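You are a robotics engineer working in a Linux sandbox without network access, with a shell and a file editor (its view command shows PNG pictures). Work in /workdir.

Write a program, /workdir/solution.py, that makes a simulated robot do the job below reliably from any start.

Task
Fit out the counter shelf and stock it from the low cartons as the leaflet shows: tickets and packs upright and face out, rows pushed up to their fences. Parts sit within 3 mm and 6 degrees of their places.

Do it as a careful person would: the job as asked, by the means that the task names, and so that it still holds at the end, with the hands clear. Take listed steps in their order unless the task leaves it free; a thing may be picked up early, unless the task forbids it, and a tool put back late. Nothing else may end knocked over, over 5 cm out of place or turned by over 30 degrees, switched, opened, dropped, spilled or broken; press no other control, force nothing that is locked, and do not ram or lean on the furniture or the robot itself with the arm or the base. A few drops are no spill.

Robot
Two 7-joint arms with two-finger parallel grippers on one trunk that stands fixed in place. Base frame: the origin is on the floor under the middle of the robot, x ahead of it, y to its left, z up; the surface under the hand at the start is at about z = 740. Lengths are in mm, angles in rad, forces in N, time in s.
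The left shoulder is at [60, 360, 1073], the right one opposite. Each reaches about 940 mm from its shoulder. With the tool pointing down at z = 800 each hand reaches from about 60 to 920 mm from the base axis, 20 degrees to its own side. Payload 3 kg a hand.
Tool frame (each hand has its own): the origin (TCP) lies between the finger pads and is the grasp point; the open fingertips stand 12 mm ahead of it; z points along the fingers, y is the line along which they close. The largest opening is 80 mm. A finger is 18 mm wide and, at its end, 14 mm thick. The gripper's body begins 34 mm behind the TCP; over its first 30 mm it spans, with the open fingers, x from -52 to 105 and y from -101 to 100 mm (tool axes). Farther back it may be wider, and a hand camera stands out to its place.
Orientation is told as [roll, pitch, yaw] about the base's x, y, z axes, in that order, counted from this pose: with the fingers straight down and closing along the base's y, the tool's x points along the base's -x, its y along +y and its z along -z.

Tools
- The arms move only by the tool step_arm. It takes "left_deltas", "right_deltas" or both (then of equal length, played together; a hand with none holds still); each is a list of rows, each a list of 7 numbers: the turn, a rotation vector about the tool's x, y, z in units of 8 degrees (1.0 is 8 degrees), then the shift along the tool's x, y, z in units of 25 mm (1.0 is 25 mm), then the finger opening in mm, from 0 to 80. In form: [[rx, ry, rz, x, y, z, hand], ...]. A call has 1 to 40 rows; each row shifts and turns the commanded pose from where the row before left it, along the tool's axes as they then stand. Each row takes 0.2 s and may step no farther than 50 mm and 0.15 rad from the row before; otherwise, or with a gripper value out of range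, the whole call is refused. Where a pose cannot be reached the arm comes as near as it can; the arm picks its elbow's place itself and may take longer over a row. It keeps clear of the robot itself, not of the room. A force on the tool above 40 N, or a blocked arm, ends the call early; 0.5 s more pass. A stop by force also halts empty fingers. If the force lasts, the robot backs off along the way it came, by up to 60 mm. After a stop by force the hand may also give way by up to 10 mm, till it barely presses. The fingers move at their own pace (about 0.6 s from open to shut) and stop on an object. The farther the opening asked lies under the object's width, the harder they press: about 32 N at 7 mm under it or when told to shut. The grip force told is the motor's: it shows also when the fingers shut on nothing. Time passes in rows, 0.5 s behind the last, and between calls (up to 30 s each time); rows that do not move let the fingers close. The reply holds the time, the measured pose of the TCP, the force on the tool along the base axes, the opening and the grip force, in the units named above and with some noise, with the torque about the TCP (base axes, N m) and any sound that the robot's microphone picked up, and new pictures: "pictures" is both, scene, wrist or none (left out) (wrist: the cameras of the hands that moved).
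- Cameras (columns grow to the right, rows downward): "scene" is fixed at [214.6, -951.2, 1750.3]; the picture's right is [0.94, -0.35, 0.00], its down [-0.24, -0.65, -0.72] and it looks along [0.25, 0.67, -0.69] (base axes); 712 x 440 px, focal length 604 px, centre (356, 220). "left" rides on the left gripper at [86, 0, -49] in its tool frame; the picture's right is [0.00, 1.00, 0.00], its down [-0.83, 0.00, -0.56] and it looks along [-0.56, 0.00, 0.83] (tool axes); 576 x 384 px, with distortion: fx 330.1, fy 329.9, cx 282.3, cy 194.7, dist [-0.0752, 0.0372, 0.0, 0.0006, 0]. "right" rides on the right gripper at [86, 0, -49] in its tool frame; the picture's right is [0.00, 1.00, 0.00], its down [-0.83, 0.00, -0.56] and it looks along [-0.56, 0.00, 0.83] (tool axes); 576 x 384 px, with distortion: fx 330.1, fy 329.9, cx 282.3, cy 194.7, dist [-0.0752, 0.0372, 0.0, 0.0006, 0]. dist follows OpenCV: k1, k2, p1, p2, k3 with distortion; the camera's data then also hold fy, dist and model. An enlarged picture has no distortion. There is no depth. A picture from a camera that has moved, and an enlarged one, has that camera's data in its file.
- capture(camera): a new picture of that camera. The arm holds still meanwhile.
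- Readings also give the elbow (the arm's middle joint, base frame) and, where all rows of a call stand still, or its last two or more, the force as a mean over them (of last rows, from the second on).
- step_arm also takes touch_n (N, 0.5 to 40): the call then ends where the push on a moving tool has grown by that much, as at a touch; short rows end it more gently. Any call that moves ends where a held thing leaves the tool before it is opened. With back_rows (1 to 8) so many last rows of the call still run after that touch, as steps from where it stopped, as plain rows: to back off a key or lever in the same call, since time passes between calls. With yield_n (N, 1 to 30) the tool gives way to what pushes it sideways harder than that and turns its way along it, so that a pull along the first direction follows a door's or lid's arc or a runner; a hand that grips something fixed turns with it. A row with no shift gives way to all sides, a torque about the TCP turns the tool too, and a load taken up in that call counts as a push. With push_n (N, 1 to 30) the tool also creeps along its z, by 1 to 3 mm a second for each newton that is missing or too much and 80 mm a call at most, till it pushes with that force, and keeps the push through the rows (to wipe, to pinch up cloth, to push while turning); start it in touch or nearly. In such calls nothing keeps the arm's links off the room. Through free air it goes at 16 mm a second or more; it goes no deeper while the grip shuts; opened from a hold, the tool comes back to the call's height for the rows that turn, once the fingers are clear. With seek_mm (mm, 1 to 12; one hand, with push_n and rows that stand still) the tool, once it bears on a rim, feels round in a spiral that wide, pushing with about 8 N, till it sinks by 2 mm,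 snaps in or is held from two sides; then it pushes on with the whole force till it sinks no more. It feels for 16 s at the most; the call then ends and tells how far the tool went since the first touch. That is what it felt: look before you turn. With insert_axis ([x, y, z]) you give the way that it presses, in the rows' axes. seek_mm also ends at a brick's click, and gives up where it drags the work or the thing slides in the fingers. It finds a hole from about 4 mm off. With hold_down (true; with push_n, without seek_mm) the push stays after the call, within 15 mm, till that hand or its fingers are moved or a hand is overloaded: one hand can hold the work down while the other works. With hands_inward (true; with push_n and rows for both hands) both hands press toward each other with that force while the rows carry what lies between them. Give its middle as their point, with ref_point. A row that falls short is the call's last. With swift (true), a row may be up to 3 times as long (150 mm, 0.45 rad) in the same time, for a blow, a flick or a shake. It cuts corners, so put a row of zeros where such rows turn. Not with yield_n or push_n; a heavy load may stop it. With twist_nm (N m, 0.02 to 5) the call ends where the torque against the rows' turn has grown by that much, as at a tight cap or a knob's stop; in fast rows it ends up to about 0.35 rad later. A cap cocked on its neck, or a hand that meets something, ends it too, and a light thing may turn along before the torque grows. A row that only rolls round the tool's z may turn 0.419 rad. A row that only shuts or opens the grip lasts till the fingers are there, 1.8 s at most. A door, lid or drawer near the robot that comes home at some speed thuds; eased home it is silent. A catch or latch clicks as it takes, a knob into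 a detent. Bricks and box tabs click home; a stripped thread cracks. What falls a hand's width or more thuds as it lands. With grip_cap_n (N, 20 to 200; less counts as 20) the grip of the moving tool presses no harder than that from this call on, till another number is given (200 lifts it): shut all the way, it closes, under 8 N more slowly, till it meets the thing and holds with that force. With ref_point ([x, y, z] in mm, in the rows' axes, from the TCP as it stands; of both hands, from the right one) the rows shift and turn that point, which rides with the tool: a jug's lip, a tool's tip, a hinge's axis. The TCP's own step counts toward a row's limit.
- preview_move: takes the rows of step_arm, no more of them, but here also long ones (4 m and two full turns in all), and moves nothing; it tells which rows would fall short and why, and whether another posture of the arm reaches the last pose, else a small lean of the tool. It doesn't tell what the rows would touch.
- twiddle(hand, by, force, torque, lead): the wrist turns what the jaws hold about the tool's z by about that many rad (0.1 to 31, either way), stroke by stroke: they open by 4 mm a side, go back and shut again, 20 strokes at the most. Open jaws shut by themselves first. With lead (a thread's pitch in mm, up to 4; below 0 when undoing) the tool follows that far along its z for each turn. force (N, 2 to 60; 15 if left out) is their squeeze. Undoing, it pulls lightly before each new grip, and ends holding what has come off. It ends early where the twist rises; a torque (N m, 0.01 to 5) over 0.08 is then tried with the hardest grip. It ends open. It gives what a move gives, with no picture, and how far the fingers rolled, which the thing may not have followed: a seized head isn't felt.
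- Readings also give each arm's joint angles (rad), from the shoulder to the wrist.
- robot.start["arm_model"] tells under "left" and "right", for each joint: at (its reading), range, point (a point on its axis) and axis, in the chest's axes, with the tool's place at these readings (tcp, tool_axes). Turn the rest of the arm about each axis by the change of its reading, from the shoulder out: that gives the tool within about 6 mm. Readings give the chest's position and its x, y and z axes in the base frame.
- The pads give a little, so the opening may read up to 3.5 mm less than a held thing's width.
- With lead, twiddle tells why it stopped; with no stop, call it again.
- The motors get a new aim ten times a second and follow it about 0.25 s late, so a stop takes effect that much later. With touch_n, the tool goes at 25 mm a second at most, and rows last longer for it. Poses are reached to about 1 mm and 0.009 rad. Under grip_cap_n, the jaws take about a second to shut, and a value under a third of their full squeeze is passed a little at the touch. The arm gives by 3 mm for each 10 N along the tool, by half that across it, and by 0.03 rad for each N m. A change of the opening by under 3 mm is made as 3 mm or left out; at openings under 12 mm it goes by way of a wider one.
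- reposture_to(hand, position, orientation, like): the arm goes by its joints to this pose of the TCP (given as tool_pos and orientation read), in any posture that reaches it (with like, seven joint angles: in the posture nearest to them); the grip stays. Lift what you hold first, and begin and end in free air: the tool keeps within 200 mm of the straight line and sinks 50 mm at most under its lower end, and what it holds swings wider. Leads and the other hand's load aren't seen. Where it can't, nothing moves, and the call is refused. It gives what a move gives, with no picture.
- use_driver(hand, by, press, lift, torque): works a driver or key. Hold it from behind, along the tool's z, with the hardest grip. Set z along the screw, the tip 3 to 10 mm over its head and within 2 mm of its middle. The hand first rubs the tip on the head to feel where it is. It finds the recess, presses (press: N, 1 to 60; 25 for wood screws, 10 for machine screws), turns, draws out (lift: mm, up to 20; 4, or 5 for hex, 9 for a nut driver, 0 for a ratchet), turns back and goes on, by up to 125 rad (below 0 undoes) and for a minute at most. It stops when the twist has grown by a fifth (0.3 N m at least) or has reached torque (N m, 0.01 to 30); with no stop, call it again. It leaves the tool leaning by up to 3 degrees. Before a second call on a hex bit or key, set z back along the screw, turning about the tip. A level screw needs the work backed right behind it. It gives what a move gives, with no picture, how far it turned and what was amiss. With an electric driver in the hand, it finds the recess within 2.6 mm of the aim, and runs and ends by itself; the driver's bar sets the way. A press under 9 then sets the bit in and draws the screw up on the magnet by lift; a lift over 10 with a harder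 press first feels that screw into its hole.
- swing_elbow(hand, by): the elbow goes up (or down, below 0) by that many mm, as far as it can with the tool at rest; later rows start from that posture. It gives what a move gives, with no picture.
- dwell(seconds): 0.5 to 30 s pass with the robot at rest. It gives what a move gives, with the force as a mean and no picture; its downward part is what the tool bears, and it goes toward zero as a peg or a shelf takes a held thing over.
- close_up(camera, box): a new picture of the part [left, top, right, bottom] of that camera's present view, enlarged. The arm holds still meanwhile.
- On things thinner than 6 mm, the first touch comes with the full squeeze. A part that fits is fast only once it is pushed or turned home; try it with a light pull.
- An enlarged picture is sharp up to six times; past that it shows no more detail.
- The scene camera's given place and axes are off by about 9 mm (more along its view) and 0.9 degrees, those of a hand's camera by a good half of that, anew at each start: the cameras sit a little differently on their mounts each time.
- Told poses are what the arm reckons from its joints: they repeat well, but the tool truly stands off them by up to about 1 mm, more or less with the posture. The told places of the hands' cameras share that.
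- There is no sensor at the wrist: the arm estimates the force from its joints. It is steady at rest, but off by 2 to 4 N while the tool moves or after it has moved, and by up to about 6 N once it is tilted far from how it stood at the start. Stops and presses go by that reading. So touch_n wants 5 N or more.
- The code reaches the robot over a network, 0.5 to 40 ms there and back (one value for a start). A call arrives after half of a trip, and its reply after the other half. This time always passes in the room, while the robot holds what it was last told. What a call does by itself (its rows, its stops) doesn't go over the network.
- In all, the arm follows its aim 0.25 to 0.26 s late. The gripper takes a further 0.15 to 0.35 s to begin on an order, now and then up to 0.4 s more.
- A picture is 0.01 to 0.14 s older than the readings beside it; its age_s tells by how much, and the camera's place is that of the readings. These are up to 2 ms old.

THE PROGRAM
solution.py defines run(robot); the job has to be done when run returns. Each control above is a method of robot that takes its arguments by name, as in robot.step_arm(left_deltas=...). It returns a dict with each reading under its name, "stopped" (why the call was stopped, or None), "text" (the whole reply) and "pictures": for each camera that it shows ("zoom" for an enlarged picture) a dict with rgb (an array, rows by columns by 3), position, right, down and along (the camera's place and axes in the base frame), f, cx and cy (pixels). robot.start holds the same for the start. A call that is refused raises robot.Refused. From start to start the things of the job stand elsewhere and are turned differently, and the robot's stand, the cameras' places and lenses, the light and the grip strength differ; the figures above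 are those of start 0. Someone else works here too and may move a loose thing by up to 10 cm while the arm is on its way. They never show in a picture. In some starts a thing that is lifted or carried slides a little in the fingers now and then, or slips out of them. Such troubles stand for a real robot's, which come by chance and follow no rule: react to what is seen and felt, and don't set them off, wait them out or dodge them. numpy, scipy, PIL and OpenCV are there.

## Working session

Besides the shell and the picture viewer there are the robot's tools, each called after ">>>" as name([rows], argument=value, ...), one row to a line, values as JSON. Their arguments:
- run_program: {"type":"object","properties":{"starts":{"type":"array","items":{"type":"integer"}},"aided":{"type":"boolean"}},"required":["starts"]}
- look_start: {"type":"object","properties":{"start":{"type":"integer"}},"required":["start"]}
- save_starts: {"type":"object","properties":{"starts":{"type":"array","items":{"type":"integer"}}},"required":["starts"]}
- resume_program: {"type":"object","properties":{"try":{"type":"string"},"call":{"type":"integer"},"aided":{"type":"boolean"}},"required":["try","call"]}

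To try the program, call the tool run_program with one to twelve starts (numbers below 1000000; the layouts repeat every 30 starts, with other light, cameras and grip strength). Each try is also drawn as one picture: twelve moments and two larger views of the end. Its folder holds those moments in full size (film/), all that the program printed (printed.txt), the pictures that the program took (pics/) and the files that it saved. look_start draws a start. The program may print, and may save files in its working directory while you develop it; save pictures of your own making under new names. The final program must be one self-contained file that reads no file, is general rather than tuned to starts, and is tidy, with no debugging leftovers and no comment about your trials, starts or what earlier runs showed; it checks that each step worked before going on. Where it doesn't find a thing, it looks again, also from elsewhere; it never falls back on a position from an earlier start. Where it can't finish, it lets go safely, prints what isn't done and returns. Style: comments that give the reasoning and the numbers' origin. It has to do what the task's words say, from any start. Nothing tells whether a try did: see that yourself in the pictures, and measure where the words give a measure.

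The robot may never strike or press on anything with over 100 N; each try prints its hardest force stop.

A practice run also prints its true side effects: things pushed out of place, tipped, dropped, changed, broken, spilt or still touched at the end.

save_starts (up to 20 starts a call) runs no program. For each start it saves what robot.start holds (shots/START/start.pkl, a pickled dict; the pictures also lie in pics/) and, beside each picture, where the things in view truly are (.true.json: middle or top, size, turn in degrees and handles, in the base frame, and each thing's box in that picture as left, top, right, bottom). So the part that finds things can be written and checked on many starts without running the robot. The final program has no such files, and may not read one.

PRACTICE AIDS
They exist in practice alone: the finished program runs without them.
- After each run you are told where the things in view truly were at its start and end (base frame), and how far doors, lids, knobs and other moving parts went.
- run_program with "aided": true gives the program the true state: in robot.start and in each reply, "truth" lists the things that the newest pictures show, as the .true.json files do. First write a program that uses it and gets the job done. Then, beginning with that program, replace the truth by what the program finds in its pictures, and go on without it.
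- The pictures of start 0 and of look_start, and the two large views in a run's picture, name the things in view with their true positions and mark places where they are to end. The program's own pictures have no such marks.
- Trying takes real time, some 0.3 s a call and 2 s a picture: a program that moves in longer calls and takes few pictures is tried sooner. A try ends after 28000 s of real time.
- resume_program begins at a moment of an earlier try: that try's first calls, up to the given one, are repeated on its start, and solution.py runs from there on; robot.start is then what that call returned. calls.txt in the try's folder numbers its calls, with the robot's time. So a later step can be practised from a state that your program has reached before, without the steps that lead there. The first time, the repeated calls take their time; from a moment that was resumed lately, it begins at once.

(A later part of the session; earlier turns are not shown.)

```bash
cd /workdir && cat src/50_righting.py
```

```text
# ---------------------------------------------------------------- standing it up again

# What the gripper shows from below, in the tool's frame: x from and to, y from and to, z, and
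# whether the part moves with the fingers. These are the pads, their flanks, the body and the camera.
UNDERSIDE = ((-9, 9, 0, 14, TIP, 1), (-9, 9, 0, 27, -12, 1), (-18, 18, 0, 101, -35, 0), (-52, 106, 0, 20, -44, 0))
HANDS_APART = 53.0         # two grippers that cross on one thing clear each other at this distance


def depth_in(points, boxes):
    """How far the points have to rise to be above all these upright boxes."""
    depth = 0.0
    for frame, half in boxes:
        local = frame.inverse()(points)
        depth = np.max((half[2] - local[:, 2]) * np.all(abs(local[:, :2]) < half[:2], 1), initial=depth)
    return depth


def clearance(pose, opening, boxes):
    """How far the gripper has to rise from this pose to clear the boxes."""
    points = np.vstack([grid(np.linspace(x0, x1, 24), np.linspace(y0, y1, 18) + moves * opening / 2, z)
                        for x0, x1, y0, y1, z, moves in UNDERSIDE]).reshape(-1, 3)
    return depth_in(pose(np.vstack([points, points * [1, -1, 1]])), boxes)


def press(arm, kind, point, yaw):
    """Sets the fingertips, spread along a thing, on this point of it; returns their height."""
    pose = min((hand(*point + TIP * UP, yaw + turn) for turn in (0, np.pi)),
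               key=lambda pose: abs(arm.angles(pose)[2] + 0.5 * arm.side))
    arm.opening = 0.25 * kind.length
    arm.move(*arm.way_to(pose.at_height(CLEAR_Z - 30)))
    if arm.feel(pose.shifted(12 * UP), touch_n=7) or not arm.feel(pose.shifted(-14 * UP), pace=2, touch_n=5):
        raise Trouble("the fingertips did not come down on it")
    return arm.pose.origin[2] - TIP


def drag(arm, *poses):
    """Takes the thing along under the fingertips, whose rubber holds better than any floor."""
    stopped = arm.feel(*poses, pace=3, push_n=5)
    arm.move(arm.pose.shifted(20 * UP), pace=4)
    if stopped:
        raise Trouble("it could not be dragged")


def tip_up(arm, kind, frame):
    """Stands a leaning pack up by drawing its highest edge round the edge that it stands on."""
    lean = lean_of(frame)
    if lean < 0:
        frame, lean = frame @ HALF_TURN, -lean
    wide, tall = kind.thickness - 2 * PACK_ROUNDING, kind.height - 2 * PACK_ROUNDING
    span, balance = np.hypot(wide, tall), np.arctan2(wide, tall)
    high = press(arm, kind, frame([-wide / 2, 0, -PACK_ROUNDING]) + PACK_ROUNDING * UP, heading(frame))
    # Pictures make a steep lean look less than it is; then the height of that edge tells it better.
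    felt = balance + np.arccos(min((high - CARTON_Z - 2 * PACK_ROUNDING + 1) / span, 1))
    log('TIP', np.degrees(lean), np.degrees(felt), high)
    lean = np.clip(felt, lean, lean + 0.3)

    def edge(angle):
        back = span * np.sin(angle - balance) + 2 * PACK_ROUNDING * angle
        return Frame.at(yaw=heading(frame))([back, 0, span * np.cos(angle - balance)])

    drag(arm, *(arm.pose.shifted(edge(angle) - edge(lean)) for angle in np.linspace(lean, 0, 16)))


def roll_up(arm, kind, frame):
    """Stands a lying pack up on its foot. The tallest does not fit between the fingers, so one
    fingertip hooks under the top while the other bears on the face near the foot."""
    floor = press(arm, kind, frame([0, 0, -kind.height / 2]) + kind.thickness / 2 * UP, heading(frame)) - kind.thickness
    foot = Frame.at(*frame([0, 0, -kind.height])[:2], floor, np.arctan2(*frame.axes[1::-1, 2]))
    camera = -arm.side * np.sign(foot.axes[0, 0]) * np.pi / 2
    hook, rise = 6.5, kind.thickness - 6.5      # the hooking tip's height, and the other's above it
    spread = min(80, np.hypot(kind.height - 9.5, rise))

    def holding(angle, opening):
        # The hand turns with the pack, but by 0.9 rad at most, or its body would meet the floor.
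        edge = Frame([PACK_ROUNDING, 0, PACK_ROUNDING])
        pack = foot @ edge @ Frame.at(-PACK_ROUNDING * angle, pitch=-angle) @ edge.inverse()
        tilt = max(np.arcsin(rise / opening), angle - 0.9)
        return pack @ Frame.at(kind.height, 0, hook, pitch=tilt) @ hand(-opening / 2, 0, TIP, camera)

    last, beyond = holding(0, spread), 8 * foot.axes[:, 0]
    arm.move(arm.pose.shifted(30 * UP))
    arm.opening = spread
    arm.move(*arm.way_to(last.shifted(beyond + 50 * UP)))
    arm.reply = arm.robot.swing_elbow(hand=arm.name, by=-90)     # keeps the wrist off its stop
    if arm.feel(last.shifted(beyond + 3 * UP), last.shifted(3 * UP), touch_n=8):
        if np.linalg.norm(arm.pose.origin - last.origin) > 7:
            raise Trouble("the fingers did not get round it")
    arm.move(last.shifted(-2 * UP), pace=2)
    for degrees in range(0, 86, 5):
        arm.opening = spread * np.interp(degrees, [50, 75], [1, 0.75])
        pose = holding(np.radians(degrees), arm.opening)
        ease = np.clip(0.25 * (arm.force[2] - 10), -1.5, 3)      # about 10 N keep the foot from sliding
        arm.move((arm.pose @ last.inverse() @ pose).shifted(ease * UP))
        last = pose
    arm.move(arm.pose.shifted(8 * UP), arm.pose.shifted(25 * UP - 3 * beyond), pace=5)


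def sweep(arm, way):
    """Lowers the open fingers at the start of the way and moves them slowly along it."""
    arm.move(*arm.way_to(way[0].shifted(45 * UP)))
    arm.feel(way[0].shifted(9 * UP), touch_n=7) or arm.feel(way[0], pace=2, touch_n=5)
    short = max(0, arm.pose.origin[2] - way[0].origin[2])
    if short > 9:
        raise Trouble("the fingers did not get round it")
    arm.feel(*(pose.shifted(share * short * UP) for pose, share in zip(way, np.linspace(1.3, 0, len(way)))),
             pace=3, touch_n=8)


def straddling(arm, kind, frame, angle, along, back, depth):
    """The hand across the top of a plate that has swung on its foot to this lean; so far back
    from the top toward the foot, and with the tips so far under the top."""
    foot = Frame.at(*frame([0, 0, -kind.height]), heading(frame))
    x, z = kind.height * np.sin(angle) - np.sign(lean_of(frame)) * back, kind.height * np.cos(angle)
    return foot @ grip_on(arm, kind, along).at_height(z - depth + TIP).shifted([x, 0, 0])


def pull_up(arm, kind, frame, home, boxes):
    """Takes a leaning plate, if there is room: one finger catches its top edge and swings it up
    about its foot, going deeper as it does, and then both close on it."""
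    lean = lean_of(frame)
    opening = 22 if abs(lean) < 0.9 else 30      # the other finger has to clear the sloping face
    back = opening / 2 - 1

    def way(along):
        angles = np.linspace(lean, np.sign(lean) * back / kind.height, 9)
        return [straddling(arm, kind, frame, lean, along, back - 6, 9),
                *(straddling(arm, kind, frame, angle, along, back, 9 + 16 * share ** 2)
                  for angle, share in zip(angles, np.linspace(0, 1, 9)))]

    def rises(along):
        return [clearance(pose, opening, boxes) for pose in way(along)]

    along = min(np.linspace(-1, 1, 21) * (kind.length / 2 - 8), key=lambda along: max(rises(along)) + abs(along) / 20)
    if max(rises(along)[:2]) > 7 or max(rises(along)) > 14:
        return False
    arm.opening = opening
    sweep(arm, [pose.shifted(rise * UP) for pose, rise in zip(way(along), rises(along))])
    close_on(arm, Load(kind, grip_on(arm, kind, along).at_height(-8), kind.thickness, home), 200)
    return True


def shove(arm, kind, frame, boxes):
    """Pushes a leaning plate 30 mm along, so that its end comes free of the one it leans on."""
    for end in (1, -1):
        way = [straddling(arm, kind, frame, lean_of(frame), end * (kind.length / 2 + past), -3, 22)
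               for past in (16, -21, -17)]
        if arm.reaches(way[0]) and not clearance(way[0], 22, boxes):
            arm.opening = 22
            sweep(arm, way)
            return True
    return False


def facing(kind, frame):
    """Only a ticket has a face that matters; another plate is counted the way that suits the wrist."""
    return frame if kind in TICKETS or frame.axes[1, 1] > 0 else frame @ HALF_TURN


def edge_grip(arm, kind, frame, boxes):
    """A grip on a lying plate's top and foot that clears the boxes, in the plate's frame; or None."""
    upper = np.sign(frame.axes[2, 0])
    for along in (28, 45, 60, 10, -5):
        grip = (Frame.at(0, arm.side * along, -kind.height / 2, pitch=upper * np.pi / 2)
                @ hand(0, 0, TIP - kind.thickness / 2, -arm.side * np.pi / 2))
        on_it = max(along, HANDS_APART - along) < kind.length / 2 - 8
        if on_it and arm.reaches(frame @ grip) and not clearance(frame @ grip, kind.height + 8, boxes):
            return grip
    return None


def take_flat(arm, kind, frame, grip):
    """Takes a lying plate by its edges, after a touch has told its height exactly."""
    face = frame([0, 0, -kind.height / 2]) + kind.thickness / 2 * UP
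    slope = 9 * abs(frame.axes[2, 2] / frame.axes[2, 0])         # a fingertip's side meets it first
    frame = frame.shifted((press(arm, kind, face, heading(frame)) - slope - face[2]) * UP)
    arm.move(arm.pose.shifted(70 * UP))
    arm.opening = kind.height + 8
    arm.move(*arm.way_to((frame @ grip).shifted(60 * UP), 0))
    arm.feel((frame @ grip).shifted(8 * UP), touch_n=7) or arm.feel(frame @ grip, pace=2, touch_n=6)
    if np.linalg.norm(arm.pose.origin - (frame @ grip).origin) > 2.5:
        raise Trouble("the fingers did not get round it")
    close_on(arm, Load(kind, grip, kind.height, frame), 20)


def hand_over(giver, taker, home):
    """Passes a plate that is held by its edges to the other hand, which takes it by its faces.
    Each hand leans by 45 degrees, so that neither wrist is strained."""
    kind, grip = giver.load.kind, giver.load.grip
    upper = np.sign(grip.origin[0])
    meet = Frame.at(430, 0, 1000, roll=giver.side * np.pi / 4) @ Frame.at(yaw=upper * giver.side * np.pi / 2)
    hold = grip_on(taker, kind, HANDS_APART - giver.side * grip.origin[1])
    giver.move(*giver.way_to(meet @ grip), pace=CARRY_PACE)
    taker.opening = 24
    taker.move(meet @ hold @ Frame([30, 0, -130]), meet @ hold @ Frame([0, 0, -50]))
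    try:
        if taker.feel(meet @ hold, touch_n=6):
            raise Trouble("the other hand did not get round it")
        close_on(taker, Load(kind, hold, kind.thickness, home), 200)
        giver.load = None
    finally:
        empty = giver if taker.load else taker
        empty.grip(empty.width + 12)
        empty.move(empty.pose @ Frame([0, 0, -40]), empty.pose @ Frame([40, 0, -130]))
```

```bash
cd /workdir && cat src/60_job.py
```

```text
# ---------------------------------------------------------------- the job

FENCE_X = -2.1             # midway between the front rail and the deck
RACK_X = -122.0            # about where the rack's middle is, from the shelf
ATTEMPTS, MOVES = 5, 10    # at most: tries of one step, and moves to stand one thing up

# A lavender pack is so tall that fingers cannot push it low enough: it would tip. So it is set
# down leaning back by this much, which makes room for the front finger, and rocks upright against
# the row as the fingers leave.
LEAN = np.radians(13)

# The leaflet's steps in their order: what goes where, in the shelf's frame.
STEPS = [*((DIVIDER, DECK_DEPTH / 2, y) for y in GROOVES),
         *((kind, FENCE_X, y) for kind, y in zip((LONG_FENCE, SHORT_FENCE, LONG_FENCE), LANES)),
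         *((kind, HOLDER_X, y) for kind, y in zip(TICKETS, LANES)),
         *((kind, (i + 0.5) * kind.thickness, y)
           for kind, y, count in zip(PACKS, LANES, (3, 3, 4)) for i in range(count))]

# A thing that was seen to stand. Only the best sightings of a kind are sure; the others are
# kept in case one of those proves wrong.
Thing = namedtuple("Thing", "kind frame sure")


class Stray:
    """A thing that fell: where it last was, and how the moves to stand it up have gone."""

    def __init__(self, kind, frame):
        self.kind, self.frame = kind, frame
        self.moves = self.failures = 0


def overlaps(kind, frame, other):
    """Whether the other frame lies so near a thing that it cannot be that of a second one."""
    return np.all(abs(frame.inverse()(other.origin)[:2]) < (kind.thickness / 2 + 12, kind.length / 2))


class Job:
    def __init__(self, robot):
        self.robot = robot
        self.arms = [Arm(robot, "left"), Arm(robot, "right")]
        self.shelf = Frame.at(500, 40, DECK_Z)
        self.active, self.parked = None, set()
        self.standing = []       # things that wait to be taken
        self.placed = {}         # seat: the kind there, and its frame in the shelf's
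        self.strays = []         # things that fell and are not stood up yet
        self.homes = {}          # kind: where the last one was taken from

    # ---- sharing the room between the arms

    def use(self, arm):
        """Sends the other arm out of the way, to its own side and with its elbow up."""
        for other in self.arms:
            if other is not arm and other not in self.parked:
                aside = hand(400, other.side * 620, 1050, -other.side * 0.8)
                try:
                    other.move(*other.way_to(aside, 950))
                except Trouble:      # it cannot rise straight up from where it is
                    other.move(aside)
                other.take_posture(ELBOW_UP)
                self.parked.add(other)
        self.parked.discard(arm)
        self.active = arm
        return arm

    def nearest(self, *places):
        return min(self.arms, key=lambda arm: max(map(arm.stretch, places)))

    def worker(self, place):
        """The nearer arm, unless the place is too close under its shoulder."""
        return min(self.arms, key=lambda arm: max(arm.stretch(place), REACH * (arm.stretch(place) < NEAR)))

    def choose_grip(self, kind, frame, goal):
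        """The arm and grip for a thing. A plate is taken off its middle, so that the camera sees
        past its end; a pack only where the arm would not reach it or its goal otherwise."""
        if kind.is_pack:
            first = self.nearest(goal if self.between_cartons(frame) else frame)
            alongs = np.array([0, 0.25, -0.25]) * kind.length
        else:
            first, alongs = self.nearest(frame, goal), [max(0, kind.length / 2 - 60)]

        def drawbacks(way):
            arm, grip = way
            return not arm.reaches(frame @ grip), arm is not first, not arm.reaches(goal @ grip)

        return min(((arm, grip_on(arm, kind, along)) for along in alongs for arm in self.arms),
                   key=drawbacks)

    # ---- finding things

    def between_cartons(self, frame):
        return abs(self.shelf.inverse()(frame.origin)[1]) < SHELF_HALF

    def on_shelf(self, frame):
        return self.between_cartons(frame) and self.shelf.inverse()(frame.origin)[0] > -40

    def missing(self, kind):
        return sum(other is kind and (x, y) not in self.placed for other, x, y in STEPS)

    def boxes(self):
        """Boxes round all loose things whose places are known."""
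        return [*(kind.box(frame) for kind, frame, sure in self.standing if sure),
                *(kind.box(self.shelf @ seat) for kind, seat in self.placed.values())]

    def forget(self, kind, frame):
        """Drops all sightings within a thing's outline."""
        self.standing = [thing for thing in self.standing if not overlaps(kind, frame, thing.frame)]

    def survey(self, packs, shift):
        """Notes roughly where all packs or all plates stand, from high above the cartons or the rack."""
        found = {kind: [] for kind in KINDS if kind.is_pack == packs and self.missing(kind)}
        for x, y in ((40, 370), (40, -350)) if packs else ((-135, 100), (-135, -80)):
            middle = self.shelf @ Frame([x + shift[0], y + shift[1], 0])
            arm = self.use(self.nearest(middle))
            picture = arm.look_down(middle.at_height(1150 if packs else 1100).origin,
                                    0 if packs else arm.side * np.pi / 2)
            for kind in found:
                if packs:
                    seen = sightings(picture, kind, middle.at_height(CARTON_Z + kind.height), (290, 130), 0.45, 4)
                    seen = [sighting for sighting in seen if genuine(picture, kind, *sighting)]
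                else:
                    seen = sightings(picture, kind, middle.at_height(RACK_Z + kind.height), (110, 230), 0.15, 5)
                    seen = [sighting for sighting in seen if sighting[0] > 0.55 * seen[0][0]]
                found[kind] += [(score, frame) for score, frame in seen
                                if not (self.between_cartons if packs else self.on_shelf)(frame)]
        self.standing = [thing for thing in self.standing if thing.kind.is_pack and self.between_cartons(thing.frame)]
        for kind, seen in found.items():
            frames = []
            for _, frame in sorted(seen, key=lambda sighting: -sighting[0]):
                if not any(overlaps(kind, other, frame) for other in frames):
                    frames.append(frame)
            count = self.missing(kind) - sum(stray.kind is kind for stray in self.strays)
            self.standing += [Thing(kind, frame, rank < count) for rank, frame in enumerate(frames)]
        surveyed(self)

    def pick(self, kind, frame, goal):
        """Measures the thing that was seen here and takes it; returns the arm, or None if it is gone."""
        arm = None
        while frame:
            chosen, grip = self.choose_grip(kind, frame, goal)
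            if chosen is arm:
                self.forget(kind, frame)
                self.homes[kind] = frame
                take(arm, kind, frame, grip)
                return arm
            arm = self.use(chosen)
            frame = inspect(arm, kind, frame)
        return None

    def fetch(self, kind, spot):
        """Finds a thing of this kind and takes it; returns the arm that holds it."""
        goal, gone = self.shelf @ spot, []

        def order(thing):
            # The front of a lane is the easiest to reach, so it gets the packs from farthest away.
            if kind.is_pack:
                return not thing.sure, not self.on_shelf(thing.frame), -self.nearest(thing.frame).stretch(goal)
            return not thing.sure, abs(thing.frame.origin[1] - goal.origin[1]) * (self.missing(kind) > 1)

        if self.missing(kind) <= sum(stray.kind is kind for stray in self.strays):
            raise Trouble("it has fallen and could not be stood up")
        for shift in (None, (0, 0), (-70, 70), (70, -70)):
            if shift:
                self.survey(kind.is_pack, shift)
            for thing in sorted((thing for thing in self.standing if thing.kind is kind), key=order):
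                self.standing.remove(thing)
                arm = self.pick(kind, thing.frame, goal)
                if arm:
                    return arm
                gone.append(thing.frame)
        if not gone:
            raise Trouble("it was not found")
        self.homes[kind] = gone[0]
        raise Astray("it no longer stands where it was", kind, gone[0])

    # ---- things that fell

    def search(self, kind, last):
        """The frame of a stray thing, looked for where it last was and then all round there."""
        for shift in ((0, 0), (150, 0), (0, 170), (0, -170), (-150, 0)):
            near = last.shifted([*shift, 0])
            for _ in range(2):
                frame = locate(self.use(self.worker(near)), kind, near, self.boxes())
                if not frame:
                    break
                middle = frame([0, 0, -kind.height / 2])
                if np.linalg.norm((middle - near.origin)[:2]) < 70:
                    return frame
                near = Frame(middle, last.axes)
        return None

    def set_aside(self, thing):
        """Moves a pack out of its carton onto the rack, which is empty by now."""
        self.standing.remove(thing)
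        arm = self.pick(thing.kind, thing.frame, thing.frame)
        if arm:
            spots = [arm.shelf @ Frame.at(RACK_X, arm.side * y, thing.kind.height - SEAT_DEPTH, arm.side * np.pi / 2)
                     for y in range(150, -151, -60)]
            stand(arm, min(spots, key=lambda spot: (depth_in(spot([[0, 0, -40]]), self.boxes()),
                                                    not arm.reaches(spot @ arm.load.grip))), 0)
            self.standing.append(Thing(thing.kind, min(spots, key=lambda spot: np.linalg.norm(spot.origin - arm.pose.origin)), True))

    def right_pack(self, kind, frame, tries):
        """One move toward standing a pack up."""
        arm, middle = self.active, frame @ Frame([0, 0, -kind.height / 2])
        if abs(lean_of(frame)) < 0.9 and tries < 3:
            return tip_up(arm, kind, frame)
        # Rolling it up takes the whole carton: the pack's foot has to lie in the middle of it.
        guess = Frame.at(*middle.origin[:2], BENCH_Z + CARTON.height, np.pi / 2)
        picture = arm.look_down(middle.at_height(1150).origin)
        score, carton = sightings(picture, CARTON, guess, (60, 150), 0.45)[0]
        log('CARTON', score, carton.origin, np.degrees(carton.yaw))
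        others = [thing for thing in self.standing
                  if thing.sure and np.all(abs(carton.inverse()(thing.frame.origin)[:2]) < (80, 170))]
        for thing in others:
            self.set_aside(thing)
        way = carton.axes[:, 1] * np.sign(carton.axes[:, 1] @ frame.axes[:, 2])
        shift = (carton.origin + (kind.height / 2 + 8) * way - middle.origin) * [1, 1, 0]
        if others:
            return
        if score > 0.15 and np.linalg.norm(shift) > 12:
            press(arm, kind, middle.origin + kind.thickness / 2 * UP, heading(frame))
            turn = Frame.at(yaw=wrap(carton.yaw + np.pi / 2 - heading(frame), np.pi))
            drag(arm, Frame(arm.pose.origin + shift, turn.axes @ arm.pose.axes))
        else:
            roll_up(arm, kind, frame)
            self.use(None)

    def obstacles(self, kind):
        """The boxes that fingers must keep out of near the rack, and the rack and shelf themselves."""
        home = self.homes[kind]
        slot = 0 if kind in TICKETS else 1 if kind in FENCES else 2.5
        rack = Frame.at(*home.origin[:2], RACK_Z, wrap(home.yaw, np.pi)) @ Frame([(1.5 - slot) * SLOT_PITCH, 0, 0])
        return [*self.boxes(), (rack, (57, 500, 7.5)), (self.shelf @ Frame([61, 0, -20]), (95, SHELF_HALF, 14))]

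    def pass_back(self, arm, kind, frame):
        """Takes a lying plate by its edges, if there is room, and passes it to the other hand."""
        grip = edge_grip(arm, kind, frame, self.obstacles(kind))
        if grip:
            take_flat(arm, kind, frame, grip)
            self.parked.clear()
            hand_over(arm, self.arms[arm is self.arms[0]], self.homes[kind])
        return grip

    def drag_free(self, arm, kind, frame):
        """Drags a lying plate to the nearest place on the rack where there is room to take it."""
        middle, boxes = frame([0, 0, -kind.height / 2]), self.obstacles(kind)
        level = (Frame.at(*middle[:2], RAILS_Z + kind.thickness / 2, heading(frame), np.sign(lean_of(frame)) * np.pi / 2)
                 @ Frame([0, 0, kind.height / 2]))
        outline = level([[0, y, z] for y in np.linspace(-0.5, 0.5, 20) * kind.length for z in (-4, 4 - kind.height)])
        for shift in sorted(grid(range(-100, 61, 10), range(-60, 61, 30)).reshape(-1, 3), key=np.linalg.norm)[1:]:
            x, y, _ = self.shelf.inverse()(middle + shift)
            if (middle[2] > RACK_Z and abs(x - RACK_X) < 40 and abs(y) < SHELF_HALF
                    and not depth_in(np.vstack([outline + share * shift for share in np.linspace(0, 1, 20)]), self.boxes())
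                    and all(edge_grip(arm, kind, level.shifted(shift - lag * unit(shift)), boxes) for lag in (0, 6))):
                press(arm, kind, middle, heading(frame))
                drag(arm, arm.pose.shifted(shift))
                return True
        return False

    def right_plate(self, kind, frame, failures):
        """One move toward standing a plate in the rack again. After a failure another is tried first."""
        arm, steepness = self.active, abs(wrap(lean_of(frame), np.pi))

        def swing(*thing):
            return steepness < 1.45 and pull_up(*thing, self.homes[kind], self.obstacles(kind))

        if steepness < 0.9:
            moves = [swing, lambda *thing: shove(*thing, self.boxes())]
        elif steepness < 1.15:
            moves = [swing, self.drag_free]
        else:
            moves = [self.pass_back, self.drag_free, swing]
        if not any(move(arm, kind, facing(kind, frame)) for move in np.roll(moves, -failures)):
            raise Trouble("there is no room to take it")
        for arm in self.arms:
            if arm.load:
                put_back(self.use(arm))
                return self.homes[kind]
        return frame

    def stands_again(self, kind, frame):
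        """Whether a thing stands upright about here; if so it is noted for taking."""
        arm = self.use(self.worker(frame))
        guess = Frame.at(*frame.origin, heading(frame))
        frame = inspect(arm, kind, guess, (10, 25))
        if not frame or abs(guess.inverse()(frame.origin)[0]) > 5 + kind.thickness / 4:
            return False
        if kind.is_pack:
            floors = np.array([CARTON_Z, RAILS_Z, DECK_Z] if self.between_cartons(frame) else [CARTON_Z])
            frame = frame.at_height(min(floors + kind.height, key=lambda z: abs(z - 2 - frame.origin[2])))
        else:
            frame = frame.shifted(gauge(arm, kind, frame)[1] * UP)
        self.forget(kind, frame)
        self.standing.insert(0, Thing(kind, frame, True))
        return True

    def recover(self, stray):
        """Stands a stray thing up, so that it can be taken as before."""
        kind = stray.kind
        while stray.moves < MOVES:
            stray.moves += 1
            if not kind.is_pack and overlaps(kind, self.homes[kind], stray.frame):
                if self.stands_again(kind, self.homes[kind]):
                    return self.strays.remove(stray)
            frame = self.search(kind, stray.frame)
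            if not frame:
                stray.moves += MOVES // 2
                raise Trouble("it is lost")
            stray.frame = frame @ Frame([0, 0, -kind.height / 2])
            if abs(lean_of(frame)) < 0.17 and self.stands_again(kind, frame):
                return self.strays.remove(stray)
            if kind.is_pack:
                self.right_pack(kind, frame, stray.moves)
            else:
                stray.frame = self.right_plate(kind, frame, stray.failures) @ Frame([0, 0, -kind.height / 2])
            stray.failures = 0

    # ---- dividers, fences and tickets

    def fit(self, kind, x, y):
        seat = Frame([x, y, kind.height - SEAT_DEPTH])
        if (x, y) not in self.placed:
            arm = self.fetch(kind, seat)
            if kind is DIVIDER:
                seat = seat @ Frame.at(yaw=arm.side * np.pi / 2)
            if kind in TICKETS:
                # Tickets stand near the bench's edge; they leave it before they are lifted high.
                inward = max(0, RACK_X - self.shelf.inverse()(arm.pose.origin)[0])
                arm.move(arm.pose.shifted(SAG * UP), arm.pose.shifted([inward, 0, SAG]), pace=CARRY_PACE)
            # A divider ends at the back wall, so it comes down past the wall a little in front of it.
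            hover = seat.shifted([-6.0 if kind is DIVIDER else 0, 0, SEAT_DEPTH + SAG])
            carry(arm, arm.shelf @ hover)
            if arm.feel(arm.shelf @ hover @ arm.load.grip, touch_n=8):
                raise Trouble("something is in the way of its slot")
            boxes = [other.box(arm.shelf @ place) for other, place in [*self.placed.values(), (kind, hover)]]
            place = shelf_in(arm.look(), boxes) @ seat
            held(arm, kind, 'carried')
            if not slot_in(arm, place, 2):
                raise Trouble("it did not go into its slot")
            let_go(arm)
            self.placed[x, y] = kind, seat
        self.straighten(*self.placed[x, y])

    def straighten(self, kind, seat):
        """A slot has play, and a plate that is let go may tip over to one side of it."""
        arm = self.use(self.active or self.nearest(self.shelf @ seat))
        place = arm.shelf @ seat
        for attempt in range(8):
            lean, high = gauge(arm, kind, place)
            if abs(high) > 4 or abs(lean) > 8:
                raise Astray("it does not sit in its slot", kind, place)
            if abs(lean) < 2.7 + 0.1 * attempt:
                return
            nudge(arm, kind, place, lean)
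        raise Trouble("it leans in its slot")

    # ---- packs

    def check_row(self, arm, kind, seats):
        """Checks that packs stand at these seats; returns how far back from its seat the last is."""
        offsets = []
        for i, seat in enumerate(reversed(seats)):
            place = arm.shelf @ seat
            if i % 2 == 0:       # a picture is sure to show two of them
                picture = arm.look_down(place.origin + VIEW_HEIGHT * UP)
            score, seen = sightings(picture, kind, place, (kind.thickness / 3, 8), 0.08)[0]
            off = place.inverse() @ seen
            log('row', arm.robot.n, round(score, 2), off.origin, round(np.degrees(off.yaw), 1))
            if score < 0.22 or abs(off.yaw) > 0.2:
                raise Astray("it does not stand in its row", kind, place)
            offsets.append(off.origin[0])
        lane(arm, kind)
        return offsets[0]

    def push(self, kind, seat, gap):
        """Pushes a pack up to its seat from behind, with the fingers spread and as low as the
        gripper's body allows. The hand leans back a little, so that only the tips touch."""
        back, y = seat.origin[0] + kind.thickness / 2, seat.origin[1]
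        arm = self.use(self.nearest(self.shelf @ seat))
        low, behind = kind.height - 43, back + gap + 4
        lean = 0.06 if arm.excess(arm.shelf @ hand(behind + 11, y, 100, 0, 0.14)) else 0.14

        def tips(x, z):
            return arm.shelf @ hand(x, y, z, 0, lean) @ Frame([-9, 0, -TIP])

        arm.opening = 0.4 * kind.length
        way = [tips(behind, low)]
        if behind > DECK_DEPTH - 24:
            # Too near the back wall for the fingers: they make room while they go down.
            behind = max(behind - 2, DECK_DEPTH - 23)
            way = [tips(behind, kind.height - 16), tips(DECK_DEPTH - 26, min(kind.height - 22, WALL_HEIGHT + 3)),
                   tips(DECK_DEPTH - 28, low)]
        arm.move(*arm.way_to(tips(behind, kind.height + 20)))
        if arm.feel(*way, touch_n=8) and arm.pose.origin[2] > way[-1].origin[2] + 6:
            raise Trouble("the fingers did not get behind the row")
        arm.feel(tips(back + 0.3, low), pace=3, touch_n=8)
        log('pushed', arm.pose.origin - tips(back, low).origin)
        arm.move(arm.pose.shifted([3, 0, 2]), arm.pose.shifted([6, 0, 58]), pace=12)

    def stock(self, kind, x, y):
        seat = Frame([x, y, kind.height])
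        row = sorted(key for key, (other, _) in self.placed.items() if other is kind and key[0] < x)
        if (x, y) not in self.placed:
            slack = self.placed[row[-1]][1].origin[0] - row[-1][0] if row else 0
            spot = seat.shifted([slack + FINGER_GAP if row else 0, 0, 0])
            leant = seat.shifted([0.3 * len(row), 0, 0]) @ leaning(kind, LEAN)
            leans = kind is LAVENDER and bool(row)
            arm = self.fetch(kind, leant.shifted([slack + 3, 0, 0]) if leans else spot)
            if not arm.reaches(self.shelf @ spot @ arm.load.grip) and kind is not LAVENDER:
                # Too far for this arm: the other takes over from the right lane, which is still empty.
                relay = arm.shelf @ Frame([kind.thickness / 2 + 8, LANES[2], kind.height])
                stand(arm, relay, 0)
                self.standing.append(Thing(kind, relay, True))
                arm = self.fetch(kind, spot)
            if leans and not arm.excess(arm.shelf @ leant.shifted([slack + 3, 0, 0]) @ arm.load.grip):
                stand(arm, arm.shelf @ leant, 3, slack)
                self.close_up(kind, [*row, (x, y)])
            else:
                stand(arm, arm.shelf @ spot.shifted([0 if row else 0.5, 0, 0]), 3 if row else 5)
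                self.placed[x, y] = kind, spot
        row.append((x, y))
        for _ in range(3):
            arm = self.use(self.active or self.nearest(self.shelf @ seat))
            gap = self.placed[x, y][1].origin[0] - x + self.check_row(arm, kind, [self.placed[key][1] for key in row])
            if gap < 2 or (kind is LAVENDER and len(row) < 4):
                return
            self.push(kind, seat, gap)
            self.close_up(kind, row)
        raise Trouble("its row is not pushed up to the fence")

    def close_up(self, kind, row):
        self.placed.update({key: (kind, Frame([*key, kind.height])) for key in row})

    # ---- carrying on after trouble

    def free_hands(self):
        """Puts back what a hand holds, and lifts both hands clear."""
        for arm in sorted(self.arms, key=lambda arm: bool(arm.load)):
            if arm.load:
                kind, home = arm.load.kind, arm.load.home
                put_back(self.use(arm))
                raise Astray("it was put back", kind, home)
            if arm not in self.parked:
                arm.opening = max(arm.opening, arm.width + 4 * (arm.opening == 0))
                arm.feel(arm.within_reach(arm.pose.at_height(max(arm.pose.origin[2], CLEAR_Z))), pace=12)

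    def attempt(self, action, stray=None):
        """Runs the action; returns what went wrong, or None. After trouble the hands are freed,
        and a thing that went astray is noted, unless it is the stray one that was being seen to."""
        problem = None
        for act in (action, *[self.free_hands] * 3):
            try:
                act()
                break
            except Astray as astray:
                log('ASTRAY', astray); print('\n', self.robot.n, astray.kind.name, astray, end=';')
                problem = problem or astray
                if not stray or stray.kind is not astray.kind:
                    stray = Stray(astray.kind, astray.frame)
                    self.strays.append(stray)
                stray.frame = astray.frame
                self.placed = {key: (kind, seat) for key, (kind, seat) in self.placed.items()
                               if np.linalg.norm(self.shelf(seat.origin) - astray.frame.origin) > 8}
            except (Trouble, self.robot.Refused) as trouble:
                log('TROUBLE', trouble); 'stood up' in str(trouble) or print('', self.robot.n, trouble, end=';')
                problem = problem or trouble
        return problem

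    def do(self, kind, x, y):
        """One step of the leaflet, tried again after trouble; returns what went wrong, or None.
        A stray thing that cannot be stood up now gets another try when its neighbours are gone."""
        for _ in range(ATTEMPTS):
            log('=====', kind.name, x, y)
            for stray in [stray for stray in self.strays if stray.kind is kind]:
                stray.failures += bool(self.attempt(lambda: self.recover(stray), stray))
            problem = self.attempt(lambda: (self.stock if kind.is_pack else self.fit)(kind, x, y))
            if not problem:
                break
        return problem

    def run(self):
        for arm in self.arms:
            calibrate(self.use(arm))
            self.shelf = arm.shelf
        for kind, x, y in STEPS:
            problem = self.do(kind, x, y)
            if problem:
                print(f"Not done: {kind.name} at {x, y}: {problem}")
                self.free_hands()
        self.use(None)


def run(robot):
    Job(robot).run()
```

```bash
cd /workdir && cat src/20_shelf.py src/30_things.py
```

```text
# ---------------------------------------------------------------- the shelf
# Its frame: the origin is the middle of the deck's front edge, x runs to the back wall and y
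# to the left. The sizes are those of the shelf itself, triangulated from hand camera pictures.

BENCH_Z = 740.0
DECK_Z = 768.0
DECK_DEPTH, SHELF_HALF = 150.0, 213.0
GROOVES, GROOVE_HALF = (204.0, 56.0, -56.0, -204.0), 2.6
LANES = (130.0, 0.0, -130.0)
RAIL = (-8.2, -4.3)                       # the pale front rail; the fences go in just behind it
HOLDER_X, HOLDER_Z = -27.3, -3.0          # middle of a ticket holder's mouth
HOLDER_OUTER, HOLDER_INNER = (5.15, 43.85), (2.1, 40.8)
WALL_HEIGHT = 58.0
DECK_TINT = (0.97, 1.0, 1.09)             # its grey, as a camera without a colour cast sees it
PLAN_MM = 2.0                             # size of a pixel in views from above


def shelf_edges():
    """Points along the shelf's sharp top edges, the way from bright to dark at each, and
    whether the wall under that edge is pale, so that it can be mistaken for the top."""
    points, normals, pale = [], [], []

    def rectangle(x0, x1, y0, y1, z, is_pale, sign=1, sides=4):
        for a, b, normal in [((x0, y0), (x0, y1), (-1, 0)), ((x1, y0), (x1, y1), (1, 0)),
                             ((x0, y0), (x1, y0), (0, -1)), ((x0, y1), (x1, y1), (0, 1))][:sides]:
            if a[0] == b[0] == DECK_DEPTH:      # in the back wall's shade
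                continue
            count = max(1, int(np.hypot(*np.subtract(a, b)) / 4))
            for point in np.linspace(a, b, count + 2)[1:-1]:
                points.append([*point, z])
                normals.append([sign * normal[0], sign * normal[1], 0])
                pale.append(is_pale)

    for left, right, lane in zip(GROOVES, GROOVES[1:], LANES):
        span = (right + GROOVE_HALF, left - GROOVE_HALF)
        rectangle(0, DECK_DEPTH, *span, 0, False)
        rectangle(*RAIL, *span, 0, True, sides=2)
        for (dx, dy), sign in ((HOLDER_OUTER, 1), (HOLDER_INNER, -1)):
            rectangle(HOLDER_X - dx, HOLDER_X + dx, lane - dy, lane + dy, HOLDER_Z, True, sign)
    return np.array(points), np.array(normals, float), np.array(pale)


EDGE_POINTS, EDGE_NORMALS, EDGE_PALE = shelf_edges()


def shelf_shade(x, y):
    """The bare shelf's rough brightness from above."""
    shade = np.where((x > -34) & (x < DECK_DEPTH + 6) & (abs(y) < SHELF_HALF), 0.25, 0.5)
    shade[(x > RAIL[1]) & (x < DECK_DEPTH + 6) & (abs(y) < GROOVES[0] + GROOVE_HALF)] = 0.05
    for left, right in zip(GROOVES, GROOVES[1:]):
        shade[(x > 0) & (x < DECK_DEPTH) & (y > right + GROOVE_HALF) & (y < left - GROOVE_HALF)] = 0.33
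    shade[(x > RAIL[0]) & (x < RAIL[1]) & (abs(y) < SHELF_HALF)] = 0.75
    for lane in LANES:
        for (dx, dy), value in ((HOLDER_OUTER, 0.75), (HOLDER_INNER, 0.15)):
            shade[(abs(x - HOLDER_X) < dx) & (abs(y - lane) < dy)] = value
    return shade.astype(np.float32)


def grid(xs, ys, z=0.0):
    x, y = np.meshgrid(xs, ys, indexing="ij")
    return np.stack([x, y, np.full(x.shape, z)], -1)


def band_pass(image):
    return cv2.GaussianBlur(image, (0, 0), 0.8) - cv2.GaussianBlur(image, (0, 0), 3)


def match_shelf(picture, guess, reach, yaws, scales):
    """Slides the shelf's pattern over the picture, laid flat at the deck's height round the
    guess. The scale is searched too, because the camera may sit off along its view.
    Returns the correlation, points of the shelf and the pixels where they are seen."""
    xs = np.arange(-90 - reach, 210 + reach, PLAN_MM)
    ys = np.arange(-260 - reach, 260 + reach, PLAN_MM)
    plan, seen = picture.sample(picture.grey, guess(grid(xs, ys)))
    seen = cv2.erode(seen.astype(np.float32), np.ones((9, 9)))
    plan = np.tanh(band_pass(plan) / 12) * seen
    fine = grid(np.arange(-90.5, 209, 1.0), np.arange(-260.5, 259, 1.0))
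    best = (-1.0,)
    for yaw in yaws:
        for scale in scales:
            local = Frame.at(yaw=-yaw)(fine) / scale
            pattern = band_pass(cv2.resize(shelf_shade(local[..., 0], local[..., 1]), None,
                                           fx=1 / PLAN_MM, fy=1 / PLAN_MM,
                                           interpolation=cv2.INTER_AREA))
            pattern /= np.linalg.norm(pattern)
            _, score, _, (j, i) = cv2.minMaxLoc(cv2.matchTemplate(plan, pattern, cv2.TM_CCORR))
            if score > best[0]:
                best = (score, i, j, yaw, scale, pattern)
    score, i, j, yaw, scale, pattern = best
    window = np.s_[i:i + pattern.shape[0], j:j + pattern.shape[1]]
    score /= np.linalg.norm(plan[window]) * np.linalg.norm(pattern * seen[window]) + 1e-9
    found = guess @ Frame.at(i * PLAN_MM - reach, j * PLAN_MM - reach, 0, yaw)
    points = grid(np.linspace(-30, 140, 6), np.linspace(-200, 200, 11)).reshape(-1, 3)
    pixels = picture.project(found(points * scale))
    keep = picture.inside(pixels)
    return score, points[keep], pixels[keep]


def edge_profiles(picture, image, points, along, outward, reach):
    """The image's slope across modelled edges, reach pixels to either side. Returns the edges'
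    pixels, their outward normals in the picture, the offsets and the slopes at them."""
    pixels = picture.project(points)
    tangent = unit(picture.project(points + 0.5 * along) - pixels)
    normal = tangent[:, ::-1] * [-1, 1]
    normal *= np.sign(np.sum((picture.project(points + 0.5 * outward) - pixels) * normal, 1))[:, None]
    offsets = np.arange(-reach - 3, reach + 3.01, 0.25)
    where = (pixels[:, None, None] + normal[:, None, None] * offsets[:, None, None]
             + tangent[:, None, None] * np.array([-1.0, 0, 1])[:, None])
    profile = map_coordinates(image, [where[..., 1], where[..., 0]], order=1, mode="nearest")
    slope = 4 * gaussian_filter1d(profile.mean(2), 3, axis=1, order=1)
    within = abs(offsets) <= reach
    return pixels, normal, offsets[within], slope[:, within]


def peaks(offsets, values):
    """Each row's highest value and its place between the samples; 0 if it lies at an end."""
    rows, top = np.arange(len(values)), values.argmax(1)
    k = np.clip(top, 1, len(offsets) - 2)
    a, b, c = values[rows, k - 1], values[rows, k], values[rows, k + 1]
    between = np.clip(0.5 * (a - c) / np.minimum(a - 2 * b + c, -1e-9), -1, 1)
    return offsets[k] + between * (offsets[1] - offsets[0]), np.where(top == k, b, 0)


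def trace_shelf(picture, shelf, reach, boxes=()):
    """Finds the shelf's edges near where they are expected: (points, pixels, normals)."""
    points, outward = shelf(EDGE_POINTS), EDGE_NORMALS @ shelf.axes.T
    pixels, normal, offsets, slope = edge_profiles(
        picture, picture.grey, points, np.cross(outward, UP), outward, reach)
    offset, strength = peaks(offsets, -slope)
    # A pale wall that shows only a few pixels wide would blur into the top and shift its edge.
    facing = np.sum((picture.eye - points) * outward, 1) > 0
    wall = abs(np.sum((picture.project(points - 8 * UP) - pixels) * normal, 1))
    good = (picture.inside(pixels, 6) & (strength > 3) & ~(EDGE_PALE & facing & (wall < 5))
            & ~hidden(picture.eye, points, [*picture.fingers(), *boxes]))
    return EDGE_POINTS[good], (pixels + normal * offset[:, None])[good], normal[good]


def tempered(misses, scale):
    """Residuals whose squares give Cauchy's loss, so that false edges count for little."""
    return np.sign(misses) * np.sqrt(np.log1p((misses / scale) ** 2))


MOUNT_SPREAD = np.array([4, 4, 9, 0.008, 0.008, 0.008])   # the stated play of a camera's mount


def fit_mount(arm, misses):
    """Fits the arm's camera mount and its shelf frame so that misses(mount, shelf, bleed)
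    vanish. Bleed is how many pixels bright faces spread into dark ones."""
    def residuals(x):
        return np.concatenate([misses(x[:6], Frame.at(*x[6:10]), x[10]), x[:6] / MOUNT_SPREAD,
                               [(x[8] - DECK_Z) / 0.5, (x[10] - 0.2) / 0.2]])

    start = [*arm.mount, *arm.shelf.origin, arm.shelf.yaw, 0.2]
    x = least_squares(residuals, start, x_scale=[*MOUNT_SPREAD, 4, 4, 4, 0.01, 1]).x
    arm.mount, arm.shelf, arm.bleed = x[:6], Frame.at(*x[6:10]), x[10]


def fit_matches(arm, matches):
    fit_mount(arm, lambda mount, shelf, _: np.concatenate(
        [(picture.project(shelf(points), mount) - pixels).ravel() / 6
         for picture, points, pixels in matches]))


def fit_edges(arm, pictures):
    """Refines mount and shelf on the edges; returns the worst picture's median miss (pixels)."""
    for reach in (5, 3, 2):
        traces = [(picture, *trace_shelf(picture, arm.shelf, reach)) for picture in pictures]

        def misses(mount, shelf, bleed):
            return [np.sum((picture.project(shelf(points), mount) - pixels) * normals, 1) + bleed
                    for picture, points, pixels, normals in traces]

        fit_mount(arm, lambda *x: 0.4 * tempered(np.concatenate(misses(*x)), 0.2 * reach))
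    return max(np.median(abs(miss)) if len(miss) > 40 else np.inf
               for miss in misses(arm.mount, arm.shelf, arm.bleed))


def shelf_in(picture, boxes):
    """The shelf's frame as one close picture shows it. This takes out what the arm's reckoning
    is off by in its present posture."""
    arm, shelf = picture.arm, picture.arm.shelf
    spread = np.array([0.8, 0.8, 0.5, 0.002])
    pivot = Frame(picture.tool.origin)

    def moved(x):
        return pivot @ Frame.at(*x) @ pivot.inverse() @ arm.shelf

    for reach in (5, 2):
        points, pixels, normals = trace_shelf(picture, shelf, reach, boxes)

        def residuals(x):
            miss = np.sum((picture.project(moved(x)(points)) - pixels) * normals, 1) + arm.bleed
            return np.concatenate([0.6 * tempered(miss, 0.25 * reach), x / spread])

        shelf = moved(least_squares(residuals, np.zeros(4), x_scale=spread).x)
    return shelf


def calibrate(arm):
    """Finds the bare shelf, and from views of it at several turns of the wrist finds how the
    hand's camera sits: an error of the mount turns with the hand, the shelf does not."""
    side = arm.side
    for x, y in ((430, 200), (520, 120), (340, 260)):
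        arm.move(hand(x, 40 + side * y, 1130, pitch=0.2))
        picture = arm.look()
        arm.shelf = Frame.at(x + 100, 40, DECK_Z)
        score, *match = match_shelf(picture, arm.shelf, 260, np.radians(np.arange(-12, 13, 1.5)),
                                    np.arange(0.955, 1.05, 0.015))
        if score > 0.35:
            break
    else:
        raise Trouble("the shelf was not found")
    matches = [(picture, *match)]
    fit_matches(arm, matches)
    for view in (hand(0, side * 150, 910, side * 1.1), hand(50, side * 100, 900),
                 hand(-10, side * 110, 910, pitch=0.45), hand(10, side * 60, 880, -side * 1.57)):
        arm.move(arm.shelf.at_height(0) @ view)
        picture = arm.look()
        score, *match = match_shelf(picture, arm.shelf, 30, np.radians([-1.5, -0.75, 0, 0.75, 1.5]),
                                    np.arange(0.955, 1.05, 0.015))
        if score > 0.25:
            matches.append((picture, *match))
            fit_matches(arm, matches)
    if len(matches) < 4 or fit_edges(arm, [match[0] for match in matches]) > 0.6:
        raise Trouble(f"the {arm.name} camera could not be calibrated on the shelf")
    deck, seen = picture.sample(picture.rgb, arm.shelf(grid(np.arange(10, 140, 5), np.arange(-200, 200, 5))))
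    arm.cast = np.median(deck[seen], 0) / np.median(deck[seen][:, 1]) / DECK_TINT


# ---------------------------------------------------------------- the loose things
# A thing's frame: the origin is the middle of its top and y runs along it. Its face is toward
# -x, so that it faces out when it is turned like the shelf.

RACK_Z, CARTON_Z = 746.0, 744.0           # the floors that the things stand on at first
RAILS_Z, SLOT_PITCH = 756.0, 31.0         # the rack's four slots: tickets, fences, two of dividers
PACK_ROUNDING = 7.0                       # radius of a pack's long edges
PATTERN_MM = 0.5
HALF_TURN = Frame.at(yaw=np.pi)


def bar(half_length, half_width, y=0.0, point=0.0):
    """The outline of a bar along y, with ends that are pointed by so much."""
    half = np.array([[-half_width, half_length], [0, half_length + point], [half_width, half_length]])
    return np.vstack([half, -half]) + [0, y]


def oval(half_length, half_width, y):
    turn = np.linspace(0, 2 * np.pi, 24, endpoint=False)
    return np.transpose([half_width * np.cos(turn), y + half_length * np.sin(turn)])


class Kind:
    """A kind of thing: its size, and the patches (colour, outline) that it shows from above."""

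    def __init__(self, name, length, thickness, height, *patches, lettered=False):
        self.name, self.length, self.thickness, self.height = name, length, thickness, height
        self.is_pack, self.lettered = thickness > 10, lettered
        self.end = patches[0][1][:, 1].max()
        self.colours = [colour for colour, _ in patches]
        self.blur = 1.6 if self.is_pack else 1.0
        half = np.ceil(np.array([thickness, length]) / 2 + 6)
        self.grid = grid(*(np.arange(-h, h + 0.1, PATTERN_MM) for h in half))
        self.kernels = np.dstack([self.kernel(outline + half) for _, outline in patches]) / len(patches)

    def box(self, frame, margin=2.0):
        """The box (frame of its middle, half sizes) round a thing of this kind."""
        return (frame @ Frame([0, 0, -self.height / 2]),
                np.array([self.thickness, self.length, self.height]) / 2 + margin)

    def kernel(self, outline):
        """Weights that answer 1 to a patch of this outline and 0 to an even ground. The ends count
        as much as the long sides, since they alone tell where a thin plate is along its slot."""
        fine = np.zeros(np.multiply(self.grid.shape[:2], 5), np.float32)
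        cv2.fillPoly(fine, [np.int32(np.round(outline[:, ::-1] * 5 / PATTERN_MM + 2))], 1.0)
        mask = cv2.resize(fine, None, fx=0.2, fy=0.2, interpolation=cv2.INTER_AREA)
        bends = [gaussian_filter(mask, self.blur / PATTERN_MM, order) for order in ((2, 0), (0, 2))]
        return sum(bend / np.sum(bend * mask) for bend in bends) / 2


# The colours and outlines are as a hand camera sees them from 155 mm straight above. Rounded
# things look a little smaller from there than they are.
WHITE = (225, 225, 230)
DIVIDER = Kind("divider", 149, 4, 56, ((76, 88, 165), bar(69.3, 2)))
LONG_FENCE = Kind("long fence", 142, 3, 43, (WHITE, bar(71, 1.5)))
SHORT_FENCE = Kind("short fence", 106, 3, 43, (WHITE, bar(53, 1.5)))
BLUE_TICKET = Kind("blue ticket", 80, 3, 51, ((84, 113, 180), bar(40, 1.5)))
YELLOW_TICKET = Kind("yellow ticket", 80, 3, 51, ((238, 214, 108), bar(40, 1.5)))
PURPLE_TICKET = Kind("purple ticket", 80, 3, 51, ((128, 103, 172), bar(40, 1.5)))
TRAVEL = Kind("travel pack", 130, 36, 64, ((37, 47, 147), bar(40, 14.5, point=18)),
              ((175, 192, 225), oval(9, 6, 29.2)))
POCKET = Kind("pocket pack", 100, 34, 66, ((39, 42, 106), bar(27, 14, point=15)),
              ((212, 195, 95), oval(7.5, 6.5, 24.3)), ((228, 228, 220), oval(8, 7, 0)),
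              ((165, 190, 230), oval(7.5, 6.5, -23.8)))
LAVENDER = Kind("lavender pack", 136, 30, 86, ((150, 120, 215), bar(45, 12, point=13)),
                ((220, 210, 240), bar(19.3, 2.8, -19.8)), lettered=True)
PACKS = (TRAVEL, POCKET, LAVENDER)
FENCES = (LONG_FENCE, SHORT_FENCE)
TICKETS = (BLUE_TICKET, YELLOW_TICKET, PURPLE_TICKET)
KINDS = (DIVIDER, *FENCES, *TICKETS, *PACKS)
CARTON = Kind("carton", 320, 160, 32, ((170, 125, 75), bar(160, 80)))


def likeness(rgb, colour):
    """From 0 to 1. Hue counts for more than brightness, which changes with the light. An
    overexposed camera pales a colour, so that look of it counts too."""
    misses = []
    for shade in (np.float32(colour), np.minimum(1.6 * np.float32(colour), 255)):
        off = np.log(rgb + 8) - np.log(shade + 8)
        hue = np.sum((off - off.mean(-1, keepdims=True)) ** 2, -1)
        brighter = np.log(rgb + 8).mean(-1) - np.log(np.float32(colour) + 8).mean()
        misses.append(hue / 0.3 ** 2 + (np.minimum(brighter, 0) / 0.9) ** 2
                      + (np.maximum(brighter, 0) / 1.6) ** 2)
    return 1 / (1 + np.where(rgb.max(-1) > 245, np.minimum(*misses), misses[0])) ** 2


def lettering(picture, frame):
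    """How much the brightness varies along the right half of a top. Letters make it vary; a
    streak of glare, which is just as white, does not."""
    band = picture.sample(picture.grey, frame(grid(np.arange(-2, 2.1), np.arange(-38, -2, 0.5))))[0]
    return np.mean(abs(gaussian_filter1d(band.mean(0), 1, order=1)))


def whole_plate(picture, kind, frame):
    """Whether the colour runs all along a plate's top, which tells it from a shorter plate, and
    stops at both sides, which tells it from the edge of a lying one. A short fence must also show
    both its ends, or it is part of a long one."""
    xs, ys = np.array([-7, 0, 7]), kind.end * np.linspace(-0.9, 0.9, 24)
    left, middle, right = likeness(picture.sample(picture.rgb, frame(grid(xs, ys)))[0], kind.colours[0])
    ys = kind.end * np.array([1, 1, -1, -1]) + [-2, 2, 2, -2]
    shades = np.log(picture.sample(picture.rgb, frame(grid([-0.5, 0, 0.5], ys)))[0].mean(0) + 8)
    return (np.sort(middle)[2] > 0.11 * np.median(middle)
            and max(np.median(left), np.median(right)) < 0.75 * np.median(middle)
            and (kind is not SHORT_FENCE or np.linalg.norm(shades[::2] - shades[1::2], axis=1).min() > 0.13))


def sightings(picture, kind, guess, reach, turn, count=1):
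    """The best matches (score, frame) of a kind's top in a picture taken from above, within
    reach (along x and y) and turn of the guess, and at its height."""
    maps = np.dstack([likeness(picture.rgb, colour) for colour in kind.colours])
    mm = kind.blur
    half = int(kind.length / 2 / mm) + 8
    xs, ys = (mm * np.arange(-int(r / mm) - half, int(r / mm) + half + 1) for r in reach)
    plan = picture.sample(maps, guess(grid(xs, ys)))[0]
    yaws = np.linspace(-turn, turn, 2 * int(turn * kind.length / (4 * mm)) + 3)
    if kind.is_pack:
        yaws = np.concatenate([yaws, yaws + np.pi])
    square = grid(*[mm * np.arange(-half, half + 1)] * 2)
    scores = []
    for yaw in yaws:
        where = np.float32((Frame.at(yaw=-yaw)(square) - kind.grid[0, 0]) / PATTERN_MM)
        turned = cv2.remap(kind.kernels, where[..., 1], where[..., 0], cv2.INTER_LINEAR)
        scores.append(cv2.matchTemplate(plan, turned, cv2.TM_CCORR))
    best, which = np.max(scores, 0), np.argmax(scores, 0)

    def refined(start):
        def placed(x):
            return start @ Frame.at(x[0], x[1], 0, x[2] / 50)

        fit = minimize(lambda x: -np.vdot(picture.sample(maps, placed(x)(kind.grid))[0], kind.kernels),
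                       np.zeros(3), method="Nelder-Mead",
                       options=dict(initial_simplex=0.7 * np.eye(4, 3), xatol=0.03, fatol=1))
        return -fit.fun, placed(fit.x)

    found = []
    for _ in range(count):
        i, j = np.unravel_index(best.argmax(), best.shape)
        score, frame = refined(guess @ Frame.at(xs[i + half], ys[j + half], 0, yaws[which[i, j]]))
        if kind.lettered and lettering(picture, frame @ HALF_TURN) > lettering(picture, frame):
            score, frame = refined(frame @ HALF_TURN)
        found.append((score, frame))
        di, dj = int((kind.thickness / 2 + 14) / mm), int(0.6 * kind.length / mm)
        best[max(i - di, 0):i + di, max(j - dj, 0):j + dj] = -1
    return sorted(found, key=lambda sighting: -sighting[0])


def genuine(picture, kind, score, frame):
    """Whether a sighting is of this kind, and not of one that looks somewhat like it."""
    if not kind.is_pack:
        return score > 0.24 and whole_plate(picture, kind, frame)
    return score > 0.18 and all(
        score > sightings(picture, other, frame.shifted(UP * (other.height - kind.height)),
                          (12, 16), 0.1)[0][0]
        for other in PACKS if other is not kind)
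```

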